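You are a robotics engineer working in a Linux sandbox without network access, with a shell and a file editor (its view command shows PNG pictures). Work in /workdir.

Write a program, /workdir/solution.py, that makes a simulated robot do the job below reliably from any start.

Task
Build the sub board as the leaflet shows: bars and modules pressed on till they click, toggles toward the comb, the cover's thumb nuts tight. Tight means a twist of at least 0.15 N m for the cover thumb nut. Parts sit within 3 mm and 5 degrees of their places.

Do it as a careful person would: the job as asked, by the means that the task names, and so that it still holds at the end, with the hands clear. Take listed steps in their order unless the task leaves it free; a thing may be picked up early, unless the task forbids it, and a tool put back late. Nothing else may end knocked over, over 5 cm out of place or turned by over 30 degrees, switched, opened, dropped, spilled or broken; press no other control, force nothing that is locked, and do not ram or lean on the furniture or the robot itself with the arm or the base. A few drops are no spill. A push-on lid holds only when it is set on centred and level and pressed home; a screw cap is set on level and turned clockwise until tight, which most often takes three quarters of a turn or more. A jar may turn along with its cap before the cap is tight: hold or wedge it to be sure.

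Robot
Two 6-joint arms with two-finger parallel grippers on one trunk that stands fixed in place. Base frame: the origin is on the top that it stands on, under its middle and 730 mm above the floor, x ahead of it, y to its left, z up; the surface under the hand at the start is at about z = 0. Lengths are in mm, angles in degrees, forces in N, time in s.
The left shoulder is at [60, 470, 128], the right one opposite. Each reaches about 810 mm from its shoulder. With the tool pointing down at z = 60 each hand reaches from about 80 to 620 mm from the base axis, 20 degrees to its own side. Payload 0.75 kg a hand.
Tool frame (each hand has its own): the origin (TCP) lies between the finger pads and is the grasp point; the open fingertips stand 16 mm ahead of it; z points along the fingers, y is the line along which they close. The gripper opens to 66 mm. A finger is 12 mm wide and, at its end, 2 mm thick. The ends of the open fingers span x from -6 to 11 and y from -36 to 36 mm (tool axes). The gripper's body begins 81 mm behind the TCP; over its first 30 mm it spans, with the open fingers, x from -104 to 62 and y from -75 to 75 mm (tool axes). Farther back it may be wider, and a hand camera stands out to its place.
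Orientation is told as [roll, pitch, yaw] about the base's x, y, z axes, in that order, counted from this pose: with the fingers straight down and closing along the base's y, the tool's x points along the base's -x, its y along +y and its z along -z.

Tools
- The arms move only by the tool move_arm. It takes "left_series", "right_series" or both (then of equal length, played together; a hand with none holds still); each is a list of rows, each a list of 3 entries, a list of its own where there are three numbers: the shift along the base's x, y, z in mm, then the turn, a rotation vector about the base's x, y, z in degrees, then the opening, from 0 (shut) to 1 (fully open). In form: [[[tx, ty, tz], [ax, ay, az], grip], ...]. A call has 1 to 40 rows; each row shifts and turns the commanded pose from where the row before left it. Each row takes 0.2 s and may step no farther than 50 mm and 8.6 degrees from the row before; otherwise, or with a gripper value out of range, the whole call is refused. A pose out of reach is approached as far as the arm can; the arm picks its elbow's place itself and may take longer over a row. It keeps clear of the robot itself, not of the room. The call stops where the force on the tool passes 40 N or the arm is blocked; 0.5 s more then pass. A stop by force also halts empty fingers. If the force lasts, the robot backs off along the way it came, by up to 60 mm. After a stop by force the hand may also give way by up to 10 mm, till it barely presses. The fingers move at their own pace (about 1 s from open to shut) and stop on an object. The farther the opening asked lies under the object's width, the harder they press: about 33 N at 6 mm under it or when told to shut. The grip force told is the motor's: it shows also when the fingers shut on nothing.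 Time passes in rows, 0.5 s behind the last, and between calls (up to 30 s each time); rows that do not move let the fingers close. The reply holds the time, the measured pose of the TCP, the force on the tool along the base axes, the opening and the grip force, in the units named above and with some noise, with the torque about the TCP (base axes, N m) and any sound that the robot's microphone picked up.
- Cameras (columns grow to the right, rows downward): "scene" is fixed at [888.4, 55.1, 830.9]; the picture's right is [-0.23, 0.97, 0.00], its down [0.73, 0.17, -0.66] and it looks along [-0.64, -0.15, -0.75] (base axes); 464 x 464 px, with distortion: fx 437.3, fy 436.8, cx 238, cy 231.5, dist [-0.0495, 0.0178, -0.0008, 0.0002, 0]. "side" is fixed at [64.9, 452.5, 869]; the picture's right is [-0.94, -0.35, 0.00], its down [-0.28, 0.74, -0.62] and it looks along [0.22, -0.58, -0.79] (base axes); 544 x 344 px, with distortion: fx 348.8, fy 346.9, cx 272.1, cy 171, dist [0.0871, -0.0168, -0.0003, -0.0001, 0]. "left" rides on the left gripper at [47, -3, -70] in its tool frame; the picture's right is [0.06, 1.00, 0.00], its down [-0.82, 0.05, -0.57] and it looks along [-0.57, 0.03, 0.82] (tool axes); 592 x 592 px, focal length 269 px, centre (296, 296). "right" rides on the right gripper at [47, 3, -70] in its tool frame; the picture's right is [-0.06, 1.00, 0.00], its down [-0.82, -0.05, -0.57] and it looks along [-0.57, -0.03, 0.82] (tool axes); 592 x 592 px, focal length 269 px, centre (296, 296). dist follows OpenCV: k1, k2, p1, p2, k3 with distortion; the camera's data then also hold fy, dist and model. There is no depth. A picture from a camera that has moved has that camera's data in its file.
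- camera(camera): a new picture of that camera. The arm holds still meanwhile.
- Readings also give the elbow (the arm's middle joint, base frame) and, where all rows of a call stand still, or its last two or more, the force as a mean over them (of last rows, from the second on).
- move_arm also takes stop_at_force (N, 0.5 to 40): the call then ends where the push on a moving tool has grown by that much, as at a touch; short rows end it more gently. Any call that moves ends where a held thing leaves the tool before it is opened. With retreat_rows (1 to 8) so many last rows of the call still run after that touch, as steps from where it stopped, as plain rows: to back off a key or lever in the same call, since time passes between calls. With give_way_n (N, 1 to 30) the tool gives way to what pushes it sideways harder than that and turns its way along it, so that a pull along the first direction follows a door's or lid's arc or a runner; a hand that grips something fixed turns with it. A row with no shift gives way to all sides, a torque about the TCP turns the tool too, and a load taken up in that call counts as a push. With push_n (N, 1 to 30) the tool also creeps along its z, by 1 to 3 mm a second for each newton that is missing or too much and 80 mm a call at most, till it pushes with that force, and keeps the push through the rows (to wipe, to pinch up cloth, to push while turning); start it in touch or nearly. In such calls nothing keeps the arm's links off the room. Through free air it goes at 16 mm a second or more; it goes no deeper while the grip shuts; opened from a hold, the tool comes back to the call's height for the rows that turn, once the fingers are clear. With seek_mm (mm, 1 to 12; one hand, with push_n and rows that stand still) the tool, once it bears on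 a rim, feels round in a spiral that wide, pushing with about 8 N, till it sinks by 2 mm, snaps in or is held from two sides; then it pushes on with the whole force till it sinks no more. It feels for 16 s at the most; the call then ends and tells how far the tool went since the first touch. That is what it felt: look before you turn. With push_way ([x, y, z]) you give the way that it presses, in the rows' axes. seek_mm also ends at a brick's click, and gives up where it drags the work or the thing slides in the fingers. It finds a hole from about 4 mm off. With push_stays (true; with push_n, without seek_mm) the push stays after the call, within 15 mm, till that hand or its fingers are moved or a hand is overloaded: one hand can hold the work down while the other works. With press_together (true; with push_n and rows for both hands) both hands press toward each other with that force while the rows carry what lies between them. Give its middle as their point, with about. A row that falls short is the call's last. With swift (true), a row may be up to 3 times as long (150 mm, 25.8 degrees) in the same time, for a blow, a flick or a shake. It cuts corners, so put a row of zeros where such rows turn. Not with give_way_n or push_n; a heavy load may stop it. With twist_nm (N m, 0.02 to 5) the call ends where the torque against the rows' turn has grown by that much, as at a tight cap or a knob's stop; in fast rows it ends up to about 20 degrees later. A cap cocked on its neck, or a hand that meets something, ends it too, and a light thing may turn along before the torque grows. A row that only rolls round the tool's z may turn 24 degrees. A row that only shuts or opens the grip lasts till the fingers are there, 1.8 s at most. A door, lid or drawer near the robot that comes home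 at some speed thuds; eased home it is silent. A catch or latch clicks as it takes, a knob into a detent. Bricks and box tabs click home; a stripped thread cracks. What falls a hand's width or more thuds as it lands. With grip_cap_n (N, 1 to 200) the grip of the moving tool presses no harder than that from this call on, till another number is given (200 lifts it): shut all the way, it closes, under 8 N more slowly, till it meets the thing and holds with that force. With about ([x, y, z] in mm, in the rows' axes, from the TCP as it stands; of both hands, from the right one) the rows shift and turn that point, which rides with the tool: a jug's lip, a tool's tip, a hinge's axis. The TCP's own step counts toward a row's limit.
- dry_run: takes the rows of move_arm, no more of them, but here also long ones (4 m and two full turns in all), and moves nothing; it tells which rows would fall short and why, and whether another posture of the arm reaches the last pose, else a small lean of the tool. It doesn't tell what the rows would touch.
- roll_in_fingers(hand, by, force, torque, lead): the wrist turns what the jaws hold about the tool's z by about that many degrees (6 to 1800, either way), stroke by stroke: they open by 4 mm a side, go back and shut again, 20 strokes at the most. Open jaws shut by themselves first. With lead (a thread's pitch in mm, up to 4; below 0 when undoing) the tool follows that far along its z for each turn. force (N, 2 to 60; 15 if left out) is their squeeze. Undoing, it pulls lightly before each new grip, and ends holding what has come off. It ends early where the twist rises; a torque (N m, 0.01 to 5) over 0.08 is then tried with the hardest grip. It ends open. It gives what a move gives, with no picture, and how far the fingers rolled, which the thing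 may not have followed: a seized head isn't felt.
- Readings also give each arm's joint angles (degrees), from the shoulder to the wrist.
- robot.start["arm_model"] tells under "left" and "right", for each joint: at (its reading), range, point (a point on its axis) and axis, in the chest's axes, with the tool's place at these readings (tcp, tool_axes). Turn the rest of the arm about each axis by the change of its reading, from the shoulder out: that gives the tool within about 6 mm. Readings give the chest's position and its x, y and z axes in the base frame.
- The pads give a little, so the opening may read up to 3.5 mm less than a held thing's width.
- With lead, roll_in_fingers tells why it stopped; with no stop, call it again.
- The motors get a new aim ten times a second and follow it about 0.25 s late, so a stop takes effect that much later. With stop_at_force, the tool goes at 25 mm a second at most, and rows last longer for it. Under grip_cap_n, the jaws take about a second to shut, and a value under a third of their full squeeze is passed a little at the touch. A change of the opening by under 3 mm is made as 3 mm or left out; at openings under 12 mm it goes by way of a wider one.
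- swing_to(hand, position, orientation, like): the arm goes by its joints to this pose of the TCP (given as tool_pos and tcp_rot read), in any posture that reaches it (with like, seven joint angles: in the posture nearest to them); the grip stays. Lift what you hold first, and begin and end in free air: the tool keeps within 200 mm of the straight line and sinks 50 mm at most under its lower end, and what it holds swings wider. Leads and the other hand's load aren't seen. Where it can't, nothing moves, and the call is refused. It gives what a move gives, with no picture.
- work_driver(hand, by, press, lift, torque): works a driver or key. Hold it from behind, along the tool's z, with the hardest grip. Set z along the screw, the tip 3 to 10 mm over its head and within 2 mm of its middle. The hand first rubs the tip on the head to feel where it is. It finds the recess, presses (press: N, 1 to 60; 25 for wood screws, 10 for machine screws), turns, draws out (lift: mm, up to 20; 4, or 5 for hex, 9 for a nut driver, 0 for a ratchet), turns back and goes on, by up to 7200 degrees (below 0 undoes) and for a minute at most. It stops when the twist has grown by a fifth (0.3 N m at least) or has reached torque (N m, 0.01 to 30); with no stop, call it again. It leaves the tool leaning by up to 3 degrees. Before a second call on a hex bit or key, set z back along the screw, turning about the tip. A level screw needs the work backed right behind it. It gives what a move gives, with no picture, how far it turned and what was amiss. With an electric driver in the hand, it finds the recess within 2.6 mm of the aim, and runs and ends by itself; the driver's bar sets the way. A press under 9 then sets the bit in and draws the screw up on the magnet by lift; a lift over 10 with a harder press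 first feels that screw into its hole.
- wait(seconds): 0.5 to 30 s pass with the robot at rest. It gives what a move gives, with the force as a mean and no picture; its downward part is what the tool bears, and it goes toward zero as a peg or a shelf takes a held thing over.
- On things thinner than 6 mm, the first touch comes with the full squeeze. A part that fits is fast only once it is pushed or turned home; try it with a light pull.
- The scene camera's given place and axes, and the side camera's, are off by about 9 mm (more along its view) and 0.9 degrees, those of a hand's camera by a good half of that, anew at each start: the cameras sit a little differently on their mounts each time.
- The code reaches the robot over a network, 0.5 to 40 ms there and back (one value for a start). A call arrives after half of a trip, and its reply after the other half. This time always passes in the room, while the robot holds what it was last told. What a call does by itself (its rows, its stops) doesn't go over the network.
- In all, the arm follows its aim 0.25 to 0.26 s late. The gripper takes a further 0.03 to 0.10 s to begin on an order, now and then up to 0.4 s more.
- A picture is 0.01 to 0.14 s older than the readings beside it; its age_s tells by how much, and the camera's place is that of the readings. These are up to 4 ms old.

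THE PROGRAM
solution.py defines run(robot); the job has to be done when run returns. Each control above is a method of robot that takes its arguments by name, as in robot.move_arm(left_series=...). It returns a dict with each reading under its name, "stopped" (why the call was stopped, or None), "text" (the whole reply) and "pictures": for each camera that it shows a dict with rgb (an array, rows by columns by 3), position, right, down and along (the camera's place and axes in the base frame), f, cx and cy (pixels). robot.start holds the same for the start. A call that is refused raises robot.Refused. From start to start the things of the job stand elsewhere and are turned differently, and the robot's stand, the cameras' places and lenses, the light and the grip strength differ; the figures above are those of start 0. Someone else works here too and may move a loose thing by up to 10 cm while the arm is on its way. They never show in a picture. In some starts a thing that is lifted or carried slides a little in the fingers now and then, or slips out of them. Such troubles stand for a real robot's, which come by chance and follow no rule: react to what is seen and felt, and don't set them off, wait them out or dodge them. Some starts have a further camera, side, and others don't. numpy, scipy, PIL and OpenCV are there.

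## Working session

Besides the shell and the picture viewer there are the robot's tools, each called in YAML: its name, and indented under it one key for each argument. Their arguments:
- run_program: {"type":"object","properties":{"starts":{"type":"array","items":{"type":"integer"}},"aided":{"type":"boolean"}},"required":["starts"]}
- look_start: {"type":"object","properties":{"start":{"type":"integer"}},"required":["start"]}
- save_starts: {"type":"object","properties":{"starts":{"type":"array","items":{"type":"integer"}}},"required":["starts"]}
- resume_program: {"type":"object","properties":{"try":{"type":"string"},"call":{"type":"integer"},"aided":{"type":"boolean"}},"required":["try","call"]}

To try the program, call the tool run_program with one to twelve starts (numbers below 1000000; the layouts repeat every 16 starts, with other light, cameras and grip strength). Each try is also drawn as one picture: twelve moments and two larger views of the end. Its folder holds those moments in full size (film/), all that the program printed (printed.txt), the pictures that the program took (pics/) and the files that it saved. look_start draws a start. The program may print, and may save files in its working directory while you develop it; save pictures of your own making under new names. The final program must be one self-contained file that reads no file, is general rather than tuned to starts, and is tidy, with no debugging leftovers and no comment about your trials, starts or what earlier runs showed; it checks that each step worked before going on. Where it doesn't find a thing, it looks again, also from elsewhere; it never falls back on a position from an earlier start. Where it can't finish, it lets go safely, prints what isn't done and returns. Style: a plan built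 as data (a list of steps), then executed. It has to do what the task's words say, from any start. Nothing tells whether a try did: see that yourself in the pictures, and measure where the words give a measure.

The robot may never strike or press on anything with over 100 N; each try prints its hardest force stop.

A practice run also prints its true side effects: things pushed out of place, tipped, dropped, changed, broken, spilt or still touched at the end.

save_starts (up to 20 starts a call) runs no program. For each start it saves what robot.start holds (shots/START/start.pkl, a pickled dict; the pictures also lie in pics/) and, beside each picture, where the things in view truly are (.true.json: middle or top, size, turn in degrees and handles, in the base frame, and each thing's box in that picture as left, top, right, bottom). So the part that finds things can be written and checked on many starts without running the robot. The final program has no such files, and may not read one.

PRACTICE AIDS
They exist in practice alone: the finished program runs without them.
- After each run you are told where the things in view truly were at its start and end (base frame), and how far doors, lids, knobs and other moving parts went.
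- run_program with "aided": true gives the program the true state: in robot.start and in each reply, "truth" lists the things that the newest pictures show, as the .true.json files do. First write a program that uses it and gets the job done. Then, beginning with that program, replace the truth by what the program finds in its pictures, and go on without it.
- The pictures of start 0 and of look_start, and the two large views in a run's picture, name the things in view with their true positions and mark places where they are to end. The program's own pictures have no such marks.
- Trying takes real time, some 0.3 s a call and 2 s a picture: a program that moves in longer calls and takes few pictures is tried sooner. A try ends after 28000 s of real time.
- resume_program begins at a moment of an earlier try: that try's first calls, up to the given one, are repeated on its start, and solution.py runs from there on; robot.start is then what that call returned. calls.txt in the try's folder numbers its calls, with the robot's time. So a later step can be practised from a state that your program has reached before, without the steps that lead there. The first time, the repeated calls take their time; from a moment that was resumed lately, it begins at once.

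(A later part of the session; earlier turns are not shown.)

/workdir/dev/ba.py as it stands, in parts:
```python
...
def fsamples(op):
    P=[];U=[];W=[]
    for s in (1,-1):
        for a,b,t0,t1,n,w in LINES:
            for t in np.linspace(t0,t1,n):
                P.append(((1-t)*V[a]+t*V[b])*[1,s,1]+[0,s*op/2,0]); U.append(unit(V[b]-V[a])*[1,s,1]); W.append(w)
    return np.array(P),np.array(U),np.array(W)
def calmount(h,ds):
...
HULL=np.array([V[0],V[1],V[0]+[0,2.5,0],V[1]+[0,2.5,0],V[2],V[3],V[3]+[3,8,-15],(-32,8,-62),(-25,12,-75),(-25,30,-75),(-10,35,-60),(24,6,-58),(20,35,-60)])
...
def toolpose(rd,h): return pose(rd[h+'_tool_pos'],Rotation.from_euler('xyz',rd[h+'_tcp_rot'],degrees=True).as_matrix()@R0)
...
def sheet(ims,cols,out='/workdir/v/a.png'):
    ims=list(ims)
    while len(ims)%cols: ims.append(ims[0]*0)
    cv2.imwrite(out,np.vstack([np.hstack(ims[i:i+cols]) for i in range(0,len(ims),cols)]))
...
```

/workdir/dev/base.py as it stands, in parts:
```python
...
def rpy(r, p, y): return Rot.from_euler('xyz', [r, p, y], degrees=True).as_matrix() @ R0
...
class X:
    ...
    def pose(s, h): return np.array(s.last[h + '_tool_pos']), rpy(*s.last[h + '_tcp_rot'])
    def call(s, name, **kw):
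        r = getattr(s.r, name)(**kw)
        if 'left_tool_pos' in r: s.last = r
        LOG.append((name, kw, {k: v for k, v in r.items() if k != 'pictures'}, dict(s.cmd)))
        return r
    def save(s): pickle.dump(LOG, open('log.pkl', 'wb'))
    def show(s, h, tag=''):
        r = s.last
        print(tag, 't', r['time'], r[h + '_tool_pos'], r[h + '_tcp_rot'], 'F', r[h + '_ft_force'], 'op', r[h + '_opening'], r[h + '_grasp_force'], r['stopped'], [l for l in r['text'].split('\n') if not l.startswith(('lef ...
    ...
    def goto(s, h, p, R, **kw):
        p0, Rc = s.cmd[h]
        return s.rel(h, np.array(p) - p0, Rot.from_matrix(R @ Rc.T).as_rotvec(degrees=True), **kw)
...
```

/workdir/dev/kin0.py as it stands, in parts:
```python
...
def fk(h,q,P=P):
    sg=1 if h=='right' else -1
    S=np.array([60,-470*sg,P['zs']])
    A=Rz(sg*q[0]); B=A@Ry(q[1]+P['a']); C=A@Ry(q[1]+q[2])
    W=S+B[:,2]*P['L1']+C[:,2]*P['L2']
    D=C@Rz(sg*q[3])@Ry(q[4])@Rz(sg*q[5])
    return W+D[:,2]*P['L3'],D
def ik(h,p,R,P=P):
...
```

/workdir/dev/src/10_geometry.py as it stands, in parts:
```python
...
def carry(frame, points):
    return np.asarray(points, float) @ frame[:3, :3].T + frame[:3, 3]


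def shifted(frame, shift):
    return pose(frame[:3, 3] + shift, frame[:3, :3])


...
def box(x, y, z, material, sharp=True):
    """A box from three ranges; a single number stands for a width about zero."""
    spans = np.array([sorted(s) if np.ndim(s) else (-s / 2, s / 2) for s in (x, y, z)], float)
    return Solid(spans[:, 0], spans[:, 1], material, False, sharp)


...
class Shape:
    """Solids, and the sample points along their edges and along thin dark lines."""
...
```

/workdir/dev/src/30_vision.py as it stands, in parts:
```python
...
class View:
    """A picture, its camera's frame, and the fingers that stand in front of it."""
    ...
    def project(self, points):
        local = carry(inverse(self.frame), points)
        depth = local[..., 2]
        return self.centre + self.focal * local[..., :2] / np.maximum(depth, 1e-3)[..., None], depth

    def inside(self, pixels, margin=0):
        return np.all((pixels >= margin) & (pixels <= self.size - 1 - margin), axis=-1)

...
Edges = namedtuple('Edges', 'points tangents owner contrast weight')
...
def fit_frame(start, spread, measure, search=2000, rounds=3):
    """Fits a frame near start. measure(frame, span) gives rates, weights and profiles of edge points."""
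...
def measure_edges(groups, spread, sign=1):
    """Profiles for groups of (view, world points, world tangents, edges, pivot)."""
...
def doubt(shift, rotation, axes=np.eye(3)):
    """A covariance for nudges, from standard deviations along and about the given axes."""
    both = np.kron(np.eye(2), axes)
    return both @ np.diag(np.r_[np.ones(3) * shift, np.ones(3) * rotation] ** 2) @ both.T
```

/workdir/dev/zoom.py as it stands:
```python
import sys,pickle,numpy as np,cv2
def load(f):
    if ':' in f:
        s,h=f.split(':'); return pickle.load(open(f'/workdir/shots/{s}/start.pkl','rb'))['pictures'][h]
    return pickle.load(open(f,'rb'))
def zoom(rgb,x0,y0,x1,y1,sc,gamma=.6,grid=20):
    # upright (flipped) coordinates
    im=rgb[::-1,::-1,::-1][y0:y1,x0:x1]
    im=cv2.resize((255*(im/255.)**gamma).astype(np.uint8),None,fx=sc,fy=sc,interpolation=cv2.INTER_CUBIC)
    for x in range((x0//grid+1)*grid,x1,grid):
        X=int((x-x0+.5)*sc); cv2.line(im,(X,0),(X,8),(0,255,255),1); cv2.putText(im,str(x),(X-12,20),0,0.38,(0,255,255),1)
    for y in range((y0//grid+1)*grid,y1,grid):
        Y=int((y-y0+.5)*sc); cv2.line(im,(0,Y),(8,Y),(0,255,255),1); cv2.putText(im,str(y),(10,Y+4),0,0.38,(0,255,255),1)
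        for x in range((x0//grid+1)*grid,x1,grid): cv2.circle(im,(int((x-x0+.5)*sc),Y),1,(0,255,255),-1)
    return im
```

run_program:
  starts: [3]
  aided: true

```text
start 3: the program ran to its end; ended at 149 s after 188 calls; force stops 0; side effects: none; picture: runs/007_start3/film.png
truly, at the start (base frame, mm): comb busbar middle [426.0, -113.0, 30.0], turned -90.0 degrees; cable entry middle [188.0, -376.0, 27.0], turned -172.0 degrees; cable entry middle [134.0, -292.0, 12.0], turned -88.0 degrees; cable entry middle [196.0, -483.0, 27.0], turned -45.0 degrees; sub board cover middle [408.0, -373.0, 43.0], turned -90.0 degrees; main switch middle [488.0, 203.0, 33.0], turned 19.0 degrees; earth leakage breaker middle [408.0, 112.0, 55.0], turned -90.0 degrees; twenty five amp breaker middle [263.0, 152.0, 55.0], turned -90.0 degrees; twenty amp breaker middle [263.0, 277.0, 55.0], turned -90.0 degrees; twenty amp breaker middle [263.0, 87.0, 55.0], turned -90.0 degrees; ten amp breaker middle [408.0, 272.0, 55.0], turned -90.0 degrees; six amp breaker middle [263.0, 215.0, 55.0], turned -90.0 degrees; blank module middle [448.0, 37.0, 51.0], turned -90.0 degrees; earth bar middle [475.0, -160.0, 22.0], turned 106.0 degrees; neutral bar middle [483.0, -70.0, 28.0], turned -90.0 degrees; cover thumb nut middle [130.0, -340.0, 9.0], turned 16.0 degrees
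truly, at the end (base frame, mm): comb busbar middle [426.0, -113.0, 30.0], turned -90.0 degrees; cable entry middle [188.0, -376.0, 27.0], turned -172.0 degrees; cable entry middle [134.0, -292.0, 12.0], turned -88.0 degrees; cable entry middle [196.0, -483.0, 27.0], turned -45.0 degrees; sub board cover middle [408.0, -373.0, 43.0], turned -90.0 degrees; main switch middle [488.0, 203.0, 33.0], turned 19.0 degrees; earth leakage breaker middle [408.0, 112.0, 55.0], turned -90.0 degrees; twenty five amp breaker middle [263.0, 152.0, 55.0], turned -90.0 degrees; twenty amp breaker middle [263.0, 277.0, 55.0], turned -90.0 degrees; twenty amp breaker middle [263.0, 87.0, 55.0], turned -90.0 degrees; ten amp breaker middle [408.0, 272.0, 55.0], turned -90.0 degrees; six amp breaker middle [263.0, 215.0, 55.0], turned -90.0 degrees; blank module middle [448.0, 37.0, 51.0], turned -90.0 degrees; earth bar middle [475.0, -160.0, 22.0], turned 106.0 degrees; neutral bar middle [483.0, -70.0, 28.0], turned -90.0 degrees; cover thumb nut middle [130.0, -340.0, 9.0], turned 16.0 degrees
.6, -0.5, -0.2] F [1.1, 2.3, -3.2] op 0.0 25.7 None []
up4 t 128.5 [138.2, -156.0, 21.5] [-1.2, -0.4, -0.2] F [1.1, 2.6, -4.8] op 0.0 24.9 None []
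up4 t 129.2 [137.7, -157.3, 25.3] [-1.3, -0.3, -0.2] F [0.7, -1.0, -6.3] op 0.0 25.0 None []
up4 t 129.9 [138.0, -156.9, 29.1] [-1.4, -0.3, -0.2] F [1.6, -0.6, -5.5] op 0.0 25.8 None []
up4 t 130.7 [137.8, -156.5, 32.5] [-1.3, -0.4, -0.2] F [0.0, -0.3, -6.5] op 0.0 25.7 None []
down8 t 131.6 [138.7, -153.0, 32.6] [-0.3, -0.6, -0.1] F [0.7, 0.6, 2.1] op 0.0 25.3 None []
touch t 133.2 [139.2, -150.0, 19.7] [0.6, -0.8, 0.0] F [0.1, 0.2, 1.9] op 0.0 25.9 stopped in row 5 (right hand): the force on the tool changed by as much as was asked; the commanded pose now lies on the row's line, as far along as the tool got ["stopped in row 5 (right hand): the force on the tool changed by as much as was asked; the commanded pose now lies on the row's line, as far along as the tool got"]
still t 134.2 [139.2, -150.0, 19.7] [0.6, -0.8, 0.0] F [0.1, 0.8, -0.2] op 0.0 26.0 None []
up4 t 135.0 [138.6, -152.0, 19.7] [0.1, -0.6, 0.0] F [-0.4, -1.8, -3.1] op 0.0 25.7 None []
up4 t 135.8 [138.2, -154.3, 20.6] [-0.6, -0.5, 0.0] F [-0.5, 0.9, -5.3] op 0.0 26.2 None []
up4 t 136.5 [138.2, -154.5, 23.9] [-0.7, -0.5, -0.1] F [1.0, 0.0, -6.3] op 0.0 25.8 None []
up4 t 137.2 [138.4, -153.6, 29.2] [-0.6, -0.5, 0.0] F [-0.4, 0.2, -5.6] op 0.0 25.3 None []
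up4 t 138.0 [138.4, -154.6, 32.8] [-0.7, -0.5, 0.0] F [0.6, -0.2, -5.8] op 0.0 26.1 None []
down8 t 138.9 [139.4, -150.3, 33.0] [0.5, -0.8, 0.0] F [-0.1, -0.2, 1.5] op 0.0 26.3 None []
push t 141.4 [140.0, -147.1, 19.5] [1.3, -0.9, 0.3] F [-0.8, -5.5, 15.5] op 0.0 25.3 None []
still t 142.4 [140.0, -147.1, 19.4] [1.3, -0.9, 0.3] F [-1.1, -5.9, 16.8] op 0.0 25.1 None []
up4 t 143.1 [140.0, -147.1, 19.5] [1.3, -0.9, 0.3] F [-0.5, -0.9, 5.3] op 0.0 25.6 None []
up4 t 143.9 [139.4, -148.9, 19.7] [0.8, -0.8, -0.1] F [1.3, 0.4, -0.7] op 0.0 25.5 None []
up4 t 144.7 [138.6, -152.0, 20.0] [-0.1, -0.6, -0.1] F [-0.7, 0.0, -4.8] op 0.0 26.0 None []
up4 t 145.4 [138.3, -154.0, 20.4] [-0.7, -0.5, -0.1] F [-0.1, 0.1, -5.8] op 0.0 25.6 None []
up4 t 146.1 [138.5, -153.6, 24.3] [-0.7, -0.5, -0.1] F [0.0, -1.2, -5.8] op 0.0 25.9 None []
up4 t 146.9 [138.4, -154.0, 28.8] [-0.7, -0.5, -0.1] F [-0.5, -0.2, -5.7] op 0.0 26.0 None []
up t 148.0 [139.4, -152.1, 88.3] [-0.7, -0.5, 0.0] F [0.0, 0.7, -5.0] op 0.0 25.9 None []
swing t 148.8 [138.5, -154.9, 97.5] [-1.8, 0.4, 0.1] F [-0.3, 0.6, -5.4] op 0.0 26.0 None []
```

```bash
cd /workdir; head -8 runs/007_start3/printed.txt | cut -c1-260; python3 - <<'E'
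import pickle,numpy as np
np.set_printoptions(precision=2,suppress=True,linewidth=250)
o=pickle.load(open('runs/007_start3/hyst.pkl','rb'))
q0=o[0][1].copy(); q0[0]-=.3; print(q0)
for j in range(6):
    r=[x for x in o if x[0]==j]
    print('j',j,'cmd ',np.array([x[1][j]-q0[j] for x in r])); print('    read',np.array([x[2][j]-q0[j] for x in r]))
    print('    others range',np.ptp(np.array([x[2] for x in r]),axis=0))
E
```

```text
over t 121.5 [140.3, -151.8, 87.9] [-0.9, -0.3, -0.2] F [2.6, 8.1, -0.2] op 0.0 25.5 None ['the right wrist leant on something, up to 6 N']
down t 123.6 [139.6, -149.7, 55.4] [0.2, -0.5, -0.2] F [1.3, 1.7, 3.2] op 0.0 25.8 None []
touch t 126.0 [139.2, -151.9, 19.7] [-0.1, -0.6, -0.2] F [-0.8, -3.4, -0.8] op 0.0 25.7 stopped in row 9 (right hand): the force on the tool changed by as much as was asked; the commanded pose now lies on the row's line, as far along as the tool got ["stopped 
still t 127.0 [139.2, -151.9, 19.7] [-0.1, -0.6, -0.2] F [1.2, 3.6, 1.8] op 0.0 26.0 None []
up4 t 127.8 [138.9, -153.6, 19.7] [-0.6, -0.5, -0.2] F [1.1, 2.3, -3.2] op 0.0 25.7 None []
up4 t 128.5 [138.2, -156.0, 21.5] [-1.2, -0.4, -0.2] F [1.1, 2.6, -4.8] op 0.0 24.9 None []
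up4 t 129.2 [137.7, -157.3, 25.3] [-1.3, -0.3, -0.2] F [0.7, -1.0, -6.3] op 0.0 25.0 None []
up4 t 129.9 [138.0, -156.9, 29.1] [-1.4, -0.3, -0.2] F [1.6, -0.6, -5.5] op 0.0 25.8 None []
[56.09 14.28 82.26  0.   83.47 -3.91]
j 0 cmd  [ 0.3  0.6  0.9  1.2  1.5  1.8  1.5  1.2  0.9  0.6  0.3  0.  -0.3 -0.6 -0.9 -1.2 -1.5 -1.8 -1.5 -1.2 -0.9 -0.6 -0.3  0.   0.3  0.6]
    read [-1.22 -1.14 -0.91 -0.93 -0.93 -0.93 -0.93 -0.92 -0.97 -0.96 -1.   -1.   -1.02 -1.08 -1.22 -1.42 -1.69 -1.9  -1.9  -1.78 -1.64 -1.63 -1.57 -1.45 -1.31 -1.16]
    others range [0.99 0.53 0.8  0.43 0.57 2.12]
j 1 cmd  [ 0.3  0.6  0.9  1.2  1.5  1.8  1.5  1.2  0.9  0.6  0.3 -0.  -0.3 -0.6 -0.9 -1.2 -1.5 -1.8 -1.5 -1.2 -0.9 -0.6 -0.3 -0.   0.3  0.6]
    read [-0.39 -0.39 -0.31 -0.19 -0.04  0.18  0.28  0.31  0.36  0.35  0.35  0.37  0.36  0.33  0.15 -0.11 -0.27 -0.43 -0.5  -0.5  -0.54 -0.53 -0.52 -0.57 -0.51 -0.45]
    others range [0.37 0.94 0.42 0.24 0.89 0.93]
j 2 cmd  [ 0.3  0.6  0.9  1.2  1.5  1.8  1.5  1.2  0.9  0.6  0.3  0.  -0.3 -0.6 -0.9 -1.2 -1.5 -1.8 -1.5 -1.2 -0.9 -0.6 -0.3  0.   0.3  0.6]
    read [ 0.46  0.54  0.66  1.11  1.18  1.62  1.66  1.71  1.68  1.19  1.12  1.09  0.72  0.67  0.31  0.09 -0.53 -0.62 -0.51 -0.54 -0.54 -0.55 -0.33 -0.28 -0.2  -0.05]
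    others range [0.38 0.75 2.33 0.25 0.77 1.79]
j 3 cmd  [ 0.3  0.6  0.9  1.2  1.5  1.8  1.5  1.2  0.9  0.6  0.3  0.  -0.3 -0.6 -0.9 -1.2 -1.5 -1.8 -1.5 -1.2 -0.9 -0.6 -0.3  0.   0.3  0.6]
    read [ 0.4   0.69  0.79  1.29  1.39  1.89  1.89  1.79  1.29  1.29  0.89  0.78  0.38 -0.12 -0.12 -0.63 -1.03 -1.04 -1.14 -0.94 -0.94 -0.74 -0.13 -0.03  0.38  0.48]
    others range [0.32 0.12 0.47 3.03 0.37 0.9 ]
j 4 cmd  [ 0.3  0.6  0.9  1.2  1.5  1.8  1.5  1.2  0.9  0.6  0.3  0.  -0.3 -0.6 -0.9 -1.2 -1.5 -1.8 -1.5 -1.2 -0.9 -0.6 -0.3  0.   0.3  0.6]
    read [-0.21  0.29  0.39  0.54  1.11  1.1   1.09  1.09  1.1   0.58  0.58  0.15 -0.22 -0.65 -0.77 -0.93 -1.11 -2.12 -1.9  -1.52 -1.51 -1.31 -0.68 -0.46 -0.15  0.15]
    others range [0.27 0.14 0.29 0.3  3.22 1.44]
j 5 cmd  [ 0.3  0.6  0.9  1.2  1.5  1.8  1.5  1.2  0.9  0.6  0.3  0.  -0.3 -0.6 -0.9 -1.2 -1.5 -1.8 -1.5 -1.2 -0.9 -0.6 -0.3 -0.   0.3  0.6]
    read [1.63 1.63 1.6  1.6  1.69 1.68 1.68 1.73 1.72 1.73 1.68 1.61 1.61 1.62 1.62 1.62 1.62 1.08 0.97 0.87 0.81 0.82 0.82 0.84 0.8  0.91]
    others range [0.12 0.08 0.13 0.12 0.15 0.93]
```

```bash
cd /workdir
cat > dev/e5.py <<'E'
def run(robot):
    x=X(robot); h='right'
    x.goto('left',[300,330,260],rpy(0,0,0))
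    x.call('swing_to',hand=h,position=[300,-113,170],orientation=[0,0,60]); x.show(h,'swing')
    x.cmd[h]=(np.array([300,-113,170.]),rpy(0,0,60))
    q0=ik(h,*x.cmd[h]); q=q0.copy(); out=[]
    def go(q,n=1,tag=''):
        p,R=fk(h,q); x.goto(h,p,R,n=n); qr=ik(h,*x.pose(h)); out.append((tag,q.copy(),qr,x.last[h+'_ft_force'],x.last[h+'_wrist_torque']))
    for j in range(6):
        for s in [1]*6+[-1]*12+[1]*8:
            q[j]+=.3*s; go(q,1,j)
    for n in (1,4,12):
        for s in [1,1,1,-1,-1,-1,-1,-1,1,1,1,1]:
            q+=1.0*s; go(q,n,10+n)
    for k in range(8): go(q,1,30)
    pickle.dump(out,open('hyst.pkl','wb'))
    x.save()
E
(cat dev/base.py; sed -n '4,/^if __name__/p' dev/kin0.py | grep -v '^if __name__'; cat dev/e5.py) > solution.py; cat > dev/an5.py <<'E'
import pickle,numpy as np,sys
np.set_printoptions(precision=2,suppress=True,linewidth=250)
o=pickle.load(open(sys.argv[1]+'/hyst.pkl','rb'))
q0=o[0][1].copy(); q0[0]-=.3; print(q0)
print('cmd   ',np.array([x[1][0]-q0[0] for x in o if x[0]==0]))
for j in range(6):
    r=[x for x in o if x[0]==j]
    print('read',j,np.array([x[2][j]-q0[j] for x in r]),'others',np.ptp(np.array([x[2] for x in r]),axis=0))
for t in (11,14,22,30):
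    print(t); print(np.array([x[1]-x[2] for x in o if x[0]==t]).T)
E
```

```text
(no output)
```

run_program:
  starts: [3]
  aided: true

```text
start 3: the program ran to its end; ended at 185 s after 202 calls; force stops 0; side effects: none; picture: runs/008_start3/film.png
truly, at the start (base frame, mm): comb busbar middle [426.0, -113.0, 30.0], turned -90.0 degrees; cable entry middle [188.0, -376.0, 27.0], turned -172.0 degrees; cable entry middle [134.0, -292.0, 12.0], turned -88.0 degrees; cable entry middle [196.0, -483.0, 27.0], turned -45.0 degrees; sub board cover middle [408.0, -373.0, 43.0], turned -90.0 degrees; main switch middle [488.0, 203.0, 33.0], turned 19.0 degrees; earth leakage breaker middle [408.0, 112.0, 55.0], turned -90.0 degrees; twenty five amp breaker middle [263.0, 152.0, 55.0], turned -90.0 degrees; twenty amp breaker middle [263.0, 277.0, 55.0], turned -90.0 degrees; twenty amp breaker middle [263.0, 87.0, 55.0], turned -90.0 degrees; ten amp breaker middle [408.0, 272.0, 55.0], turned -90.0 degrees; six amp breaker middle [263.0, 215.0, 55.0], turned -90.0 degrees; blank module middle [448.0, 37.0, 51.0], turned -90.0 degrees; earth bar middle [475.0, -160.0, 22.0], turned 106.0 degrees; neutral bar middle [483.0, -70.0, 28.0], turned -90.0 degrees; cover thumb nut middle [130.0, -340.0, 9.0], turned 16.0 degrees
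truly, at the end (base frame, mm): comb busbar middle [426.0, -113.0, 30.0], turned -90.0 degrees; cable entry middle [188.0, -376.0, 27.0], turned -172.0 degrees; cable entry middle [134.0, -292.0, 12.0], turned -88.0 degrees; cable entry middle [196.0, -483.0, 27.0], turned -45.0 degrees; sub board cover middle [408.0, -373.0, 43.0], turned -90.0 degrees; main switch middle [488.0, 203.0, 33.0], turned 19.0 degrees; earth leakage breaker middle [408.0, 112.0, 55.0], turned -90.0 degrees; twenty five amp breaker middle [263.0, 152.0, 55.0], turned -90.0 degrees; twenty amp breaker middle [263.0, 277.0, 55.0], turned -90.0 degrees; twenty amp breaker middle [263.0, 87.0, 55.0], turned -90.0 degrees; ten amp breaker middle [408.0, 272.0, 55.0], turned -90.0 degrees; six amp breaker middle [263.0, 215.0, 55.0], turned -90.0 degrees; blank module middle [448.0, 37.0, 51.0], turned -90.0 degrees; earth bar middle [475.0, -160.0, 22.0], turned 106.0 degrees; neutral bar middle [483.0, -70.0, 28.0], turned -90.0 degrees; cover thumb nut middle [130.0, -340.0, 9.0], turned 16.0 degrees
swing t 4.1 [296.7, -116.2, 164.0] [0.1, 1.2, 60.1] F [-4.4, -7.8, -2.0] op 66.0 0.0 None []
```

```bash
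cd /workdir; python3 dev/an5.py runs/008_start3
```

```text
[56.09 14.28 82.26 -0.   83.47 -3.91]
cmd    [ 0.3  0.6  0.9  1.2  1.5  1.8  1.5  1.2  0.9  0.6  0.3  0.  -0.3 -0.6 -0.9 -1.2 -1.5 -1.8 -1.5 -1.2 -0.9 -0.6 -0.3  0.   0.3  0.6]
read 0 [ 0.21  0.52  0.85  1.08  1.38  1.75  1.78  1.46  1.12  0.82  0.61  0.28 -0.1  -0.41 -0.68 -1.09 -1.3  -1.55 -1.55 -1.39 -1.07 -0.79 -0.51 -0.2   0.3   0.43] others [3.32 0.3  0.52 0.12 0.47 0.24]
read 1 [ 0.61  0.91  1.08  1.31  1.8   1.99  2.01  1.99  2.    2.03  2.06  1.65  1.63  1.25  0.84  0.86  0.26 -0.02 -0.01 -0.06 -0.1  -0.07  0.1   0.21  0.48  0.65] others [0.22 2.16 0.18 0.29 0.58 0.25]
read 2 [ 0.5   0.89  1.01  1.43  1.74  2.12  2.14  2.1   1.71  1.17  1.05  0.7   0.28  0.24 -0.01 -0.33 -0.8  -0.75 -0.85 -0.73 -0.78 -0.43 -0.15  0.04  0.19  0.75] others [0.08 0.17 2.99 0.2  0.64 0.09]
read 3 [ 0.28  0.27  0.67  0.97  1.27  1.57  1.57  1.57  1.07  0.66  0.66  0.25 -0.25 -0.25 -0.66 -1.06 -1.16 -1.57 -1.57 -1.27 -1.17 -0.75 -0.36 -0.15  0.26  0.56] others [0.11 0.14 0.31 3.15 0.27 0.26]
read 4 [ 0.43  0.43  0.9   0.88  1.18  1.63  1.74  1.39  1.06  0.76  0.38  0.17 -0.13 -0.41 -0.77 -0.99 -1.01 -1.21 -1.52 -1.55 -1.15 -0.79 -0.8  -0.32  0.42  0.44] others [0.11 0.13 0.21 0.1  3.28 0.1 ]
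read 5 [ 0.44  0.44  0.74  1.13  1.57  1.58  1.57  1.57  1.43  0.98  0.69  0.41  0.11  0.02 -0.82 -0.92 -1.32 -1.32 -1.31 -1.22 -1.12 -0.83 -0.45 -0.16  0.04  0.38] others [0.09 0.11 0.15 0.24 0.34 2.9 ]
11
[[-0.06  0.   -0.   -0.1  -0.22 -0.27 -0.28 -0.13 -0.12 -0.01 -0.18 -0.25]
 [-0.24 -0.42 -0.35 -1.55 -1.82 -1.79 -1.8  -1.73 -0.74 -0.28 -0.2  -0.35]
 [ 0.11  0.26  0.24 -0.73 -0.75 -0.63 -0.56 -0.77  0.24  0.22  0.02  0.1 ]
 [ 0.26  0.17  0.15 -0.25 -0.22 -0.08 -0.06 -0.21  0.25  0.11  0.27  0.12]
 [ 0.18  0.19  0.39 -0.08 -0.41 -0.52 -0.72 -0.39  0.05  0.03  0.12  0.21]
 [-0.14  0.17  0.19 -0.22 -0.1  -0.51 -0.12 -0.18  0.    0.24 -0.17 -0.18]]
14
[[-0.06  0.01  0.01 -0.02 -0.03 -0.01 -0.21 -0.13  0.11  0.04 -0.17 -0.  ]
 [-0.19 -0.29 -0.18 -1.22 -1.64 -1.76 -1.57 -1.84 -0.71 -0.24  0.   -0.12]
 [-0.19  0.1  -0.15 -0.89 -0.99 -0.88 -1.09 -0.85 -0.12  0.11 -0.28 -0.35]
 [ 0.24  0.34  0.06 -0.21 -0.14 -0.18  0.05 -0.06  0.1   0.06  0.32  0.08]
 [ 0.26  0.13  0.48 -0.11 -0.19 -0.33 -0.   -0.25  0.16  0.08  0.46  0.43]
 [ 0.13  0.19  0.02 -0.22  0.14  0.04 -0.19 -0.28  0.04  0.11  0.03  0.01]]
22
[[ 0.04 -0.06  0.07 -0.02 -0.25 -0.05 -0.18 -0.11  0.07  0.06  0.13  0.01]
 [-0.4  -0.29 -0.42 -1.4  -1.95 -1.88 -1.87 -1.77 -0.67 -0.29 -0.36 -0.23]
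 [ 0.19 -0.05 -0.08 -0.76 -0.67 -0.72 -0.76 -0.79 -0.1  -0.01  0.02 -0.11]
 [ 0.02  0.28  0.19 -0.3  -0.22  0.03  0.   -0.3   0.03  0.12  0.01  0.25]
 [-0.01  0.13  0.31 -0.14 -0.29 -0.14 -0.27 -0.2   0.25  0.15  0.19  0.21]
 [-0.1  -0.09  0.06 -0.05 -0.27 -0.07 -0.11 -0.03  0.06  0.14  0.21  0.08]]
30
[[-0.05 -0.04 -0.04 -0.05 -0.04 -0.04 -0.    0.01]
 [-0.35 -0.4  -0.41 -0.39 -0.38 -0.46 -0.41 -0.41]
 [-0.09 -0.04 -0.05 -0.1  -0.14 -0.07 -0.1  -0.13]
 [ 0.06  0.05  0.05  0.05  0.05  0.05 -0.04 -0.03]
 [ 0.21  0.12  0.13  0.17  0.19  0.09  0.08  0.11]
 [ 0.12  0.12  0.12  0.12  0.13  0.12  0.15  0.16]]
```

```bash
cd /workdir
cd dev; cat > g1.py <<'E'
from ba import *
fs=sorted(glob.glob('/workdir/runs/006_start8/p01[0-8]*.pkl'))
Ml,fit=calmount('left',[load(f) for f in sorted(glob.glob('/workdir/runs/006_start8/p00?_l_g*.pkl'))[:4]]); Ml=shifted(Ml,[3.3,0,0])
parts=[box((-22,22),150,(-81,-105),'black'),box((-104,-50),50,(-81,-135),'black'),box((36,62),36,(-66,-100),'black'),box((-30,30),76,(-105,-170),'black')]
ims=[]
for f in [fs[i] for i in (0,1,2,3,4,7)]:
    d=load(f); rd=d['read']; v=View(d,toolpose(rd,'left')@Ml); T=toolpose(rd,'right'); op=rd['right_opening']
    P,U,W=fsamples(op); P=P+[3.3,0,0]
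    def measure(frame,wide):
        E=Edges(P,U,np.zeros(len(P),int),np.zeros((len(P),3)),W); k=v.inside(v.project(carry(frame,P))[0],4)
        return measure_edges([(v,carry(frame,P)[k],(U@frame[:3,:3].T)[k],Edges(*[e[k] for e in E]),frame[:3,3])],wide)
    T,fit=fit_frame(T,doubt(9,2.5),measure,8000,5); print(fit.score)
    im=(255*(v.rgb/255)**.55).astype(np.uint8)[:,:,::-1].copy()
    S=Shape(parts,4)
    for pts,c in((S.points,(0,0,255)),(P,(0,255,0)),(np.vstack([(HULL+[3.3,0,0])*[1,s,1]+[0,s*op/2,0] for s in(1,-1)]),(0,255,255))):
        for p in v.project(carry(T,pts))[0]: cv2.circle(im,tuple(np.int32(p*16)),12 if c[2]!=c[1] else 30,c,-1,cv2.LINE_AA,4)
    p=591-v.project(carry(T,[-15,0,-65]))[0]; x,y=np.clip(p.astype(int),150,441)
    ims.append(cv2.resize(im[::-1,::-1][y-150:y+150,x-150:x+150],(540,540),interpolation=cv2.INTER_CUBIC))
sheet(ims,3)
E
python3 g1.py
```

```text
0.7733083586737792
0.7330228640896043
0.5643150844619113
0.7168404928115135
0.5552739638926883
0.6852876228734023
```

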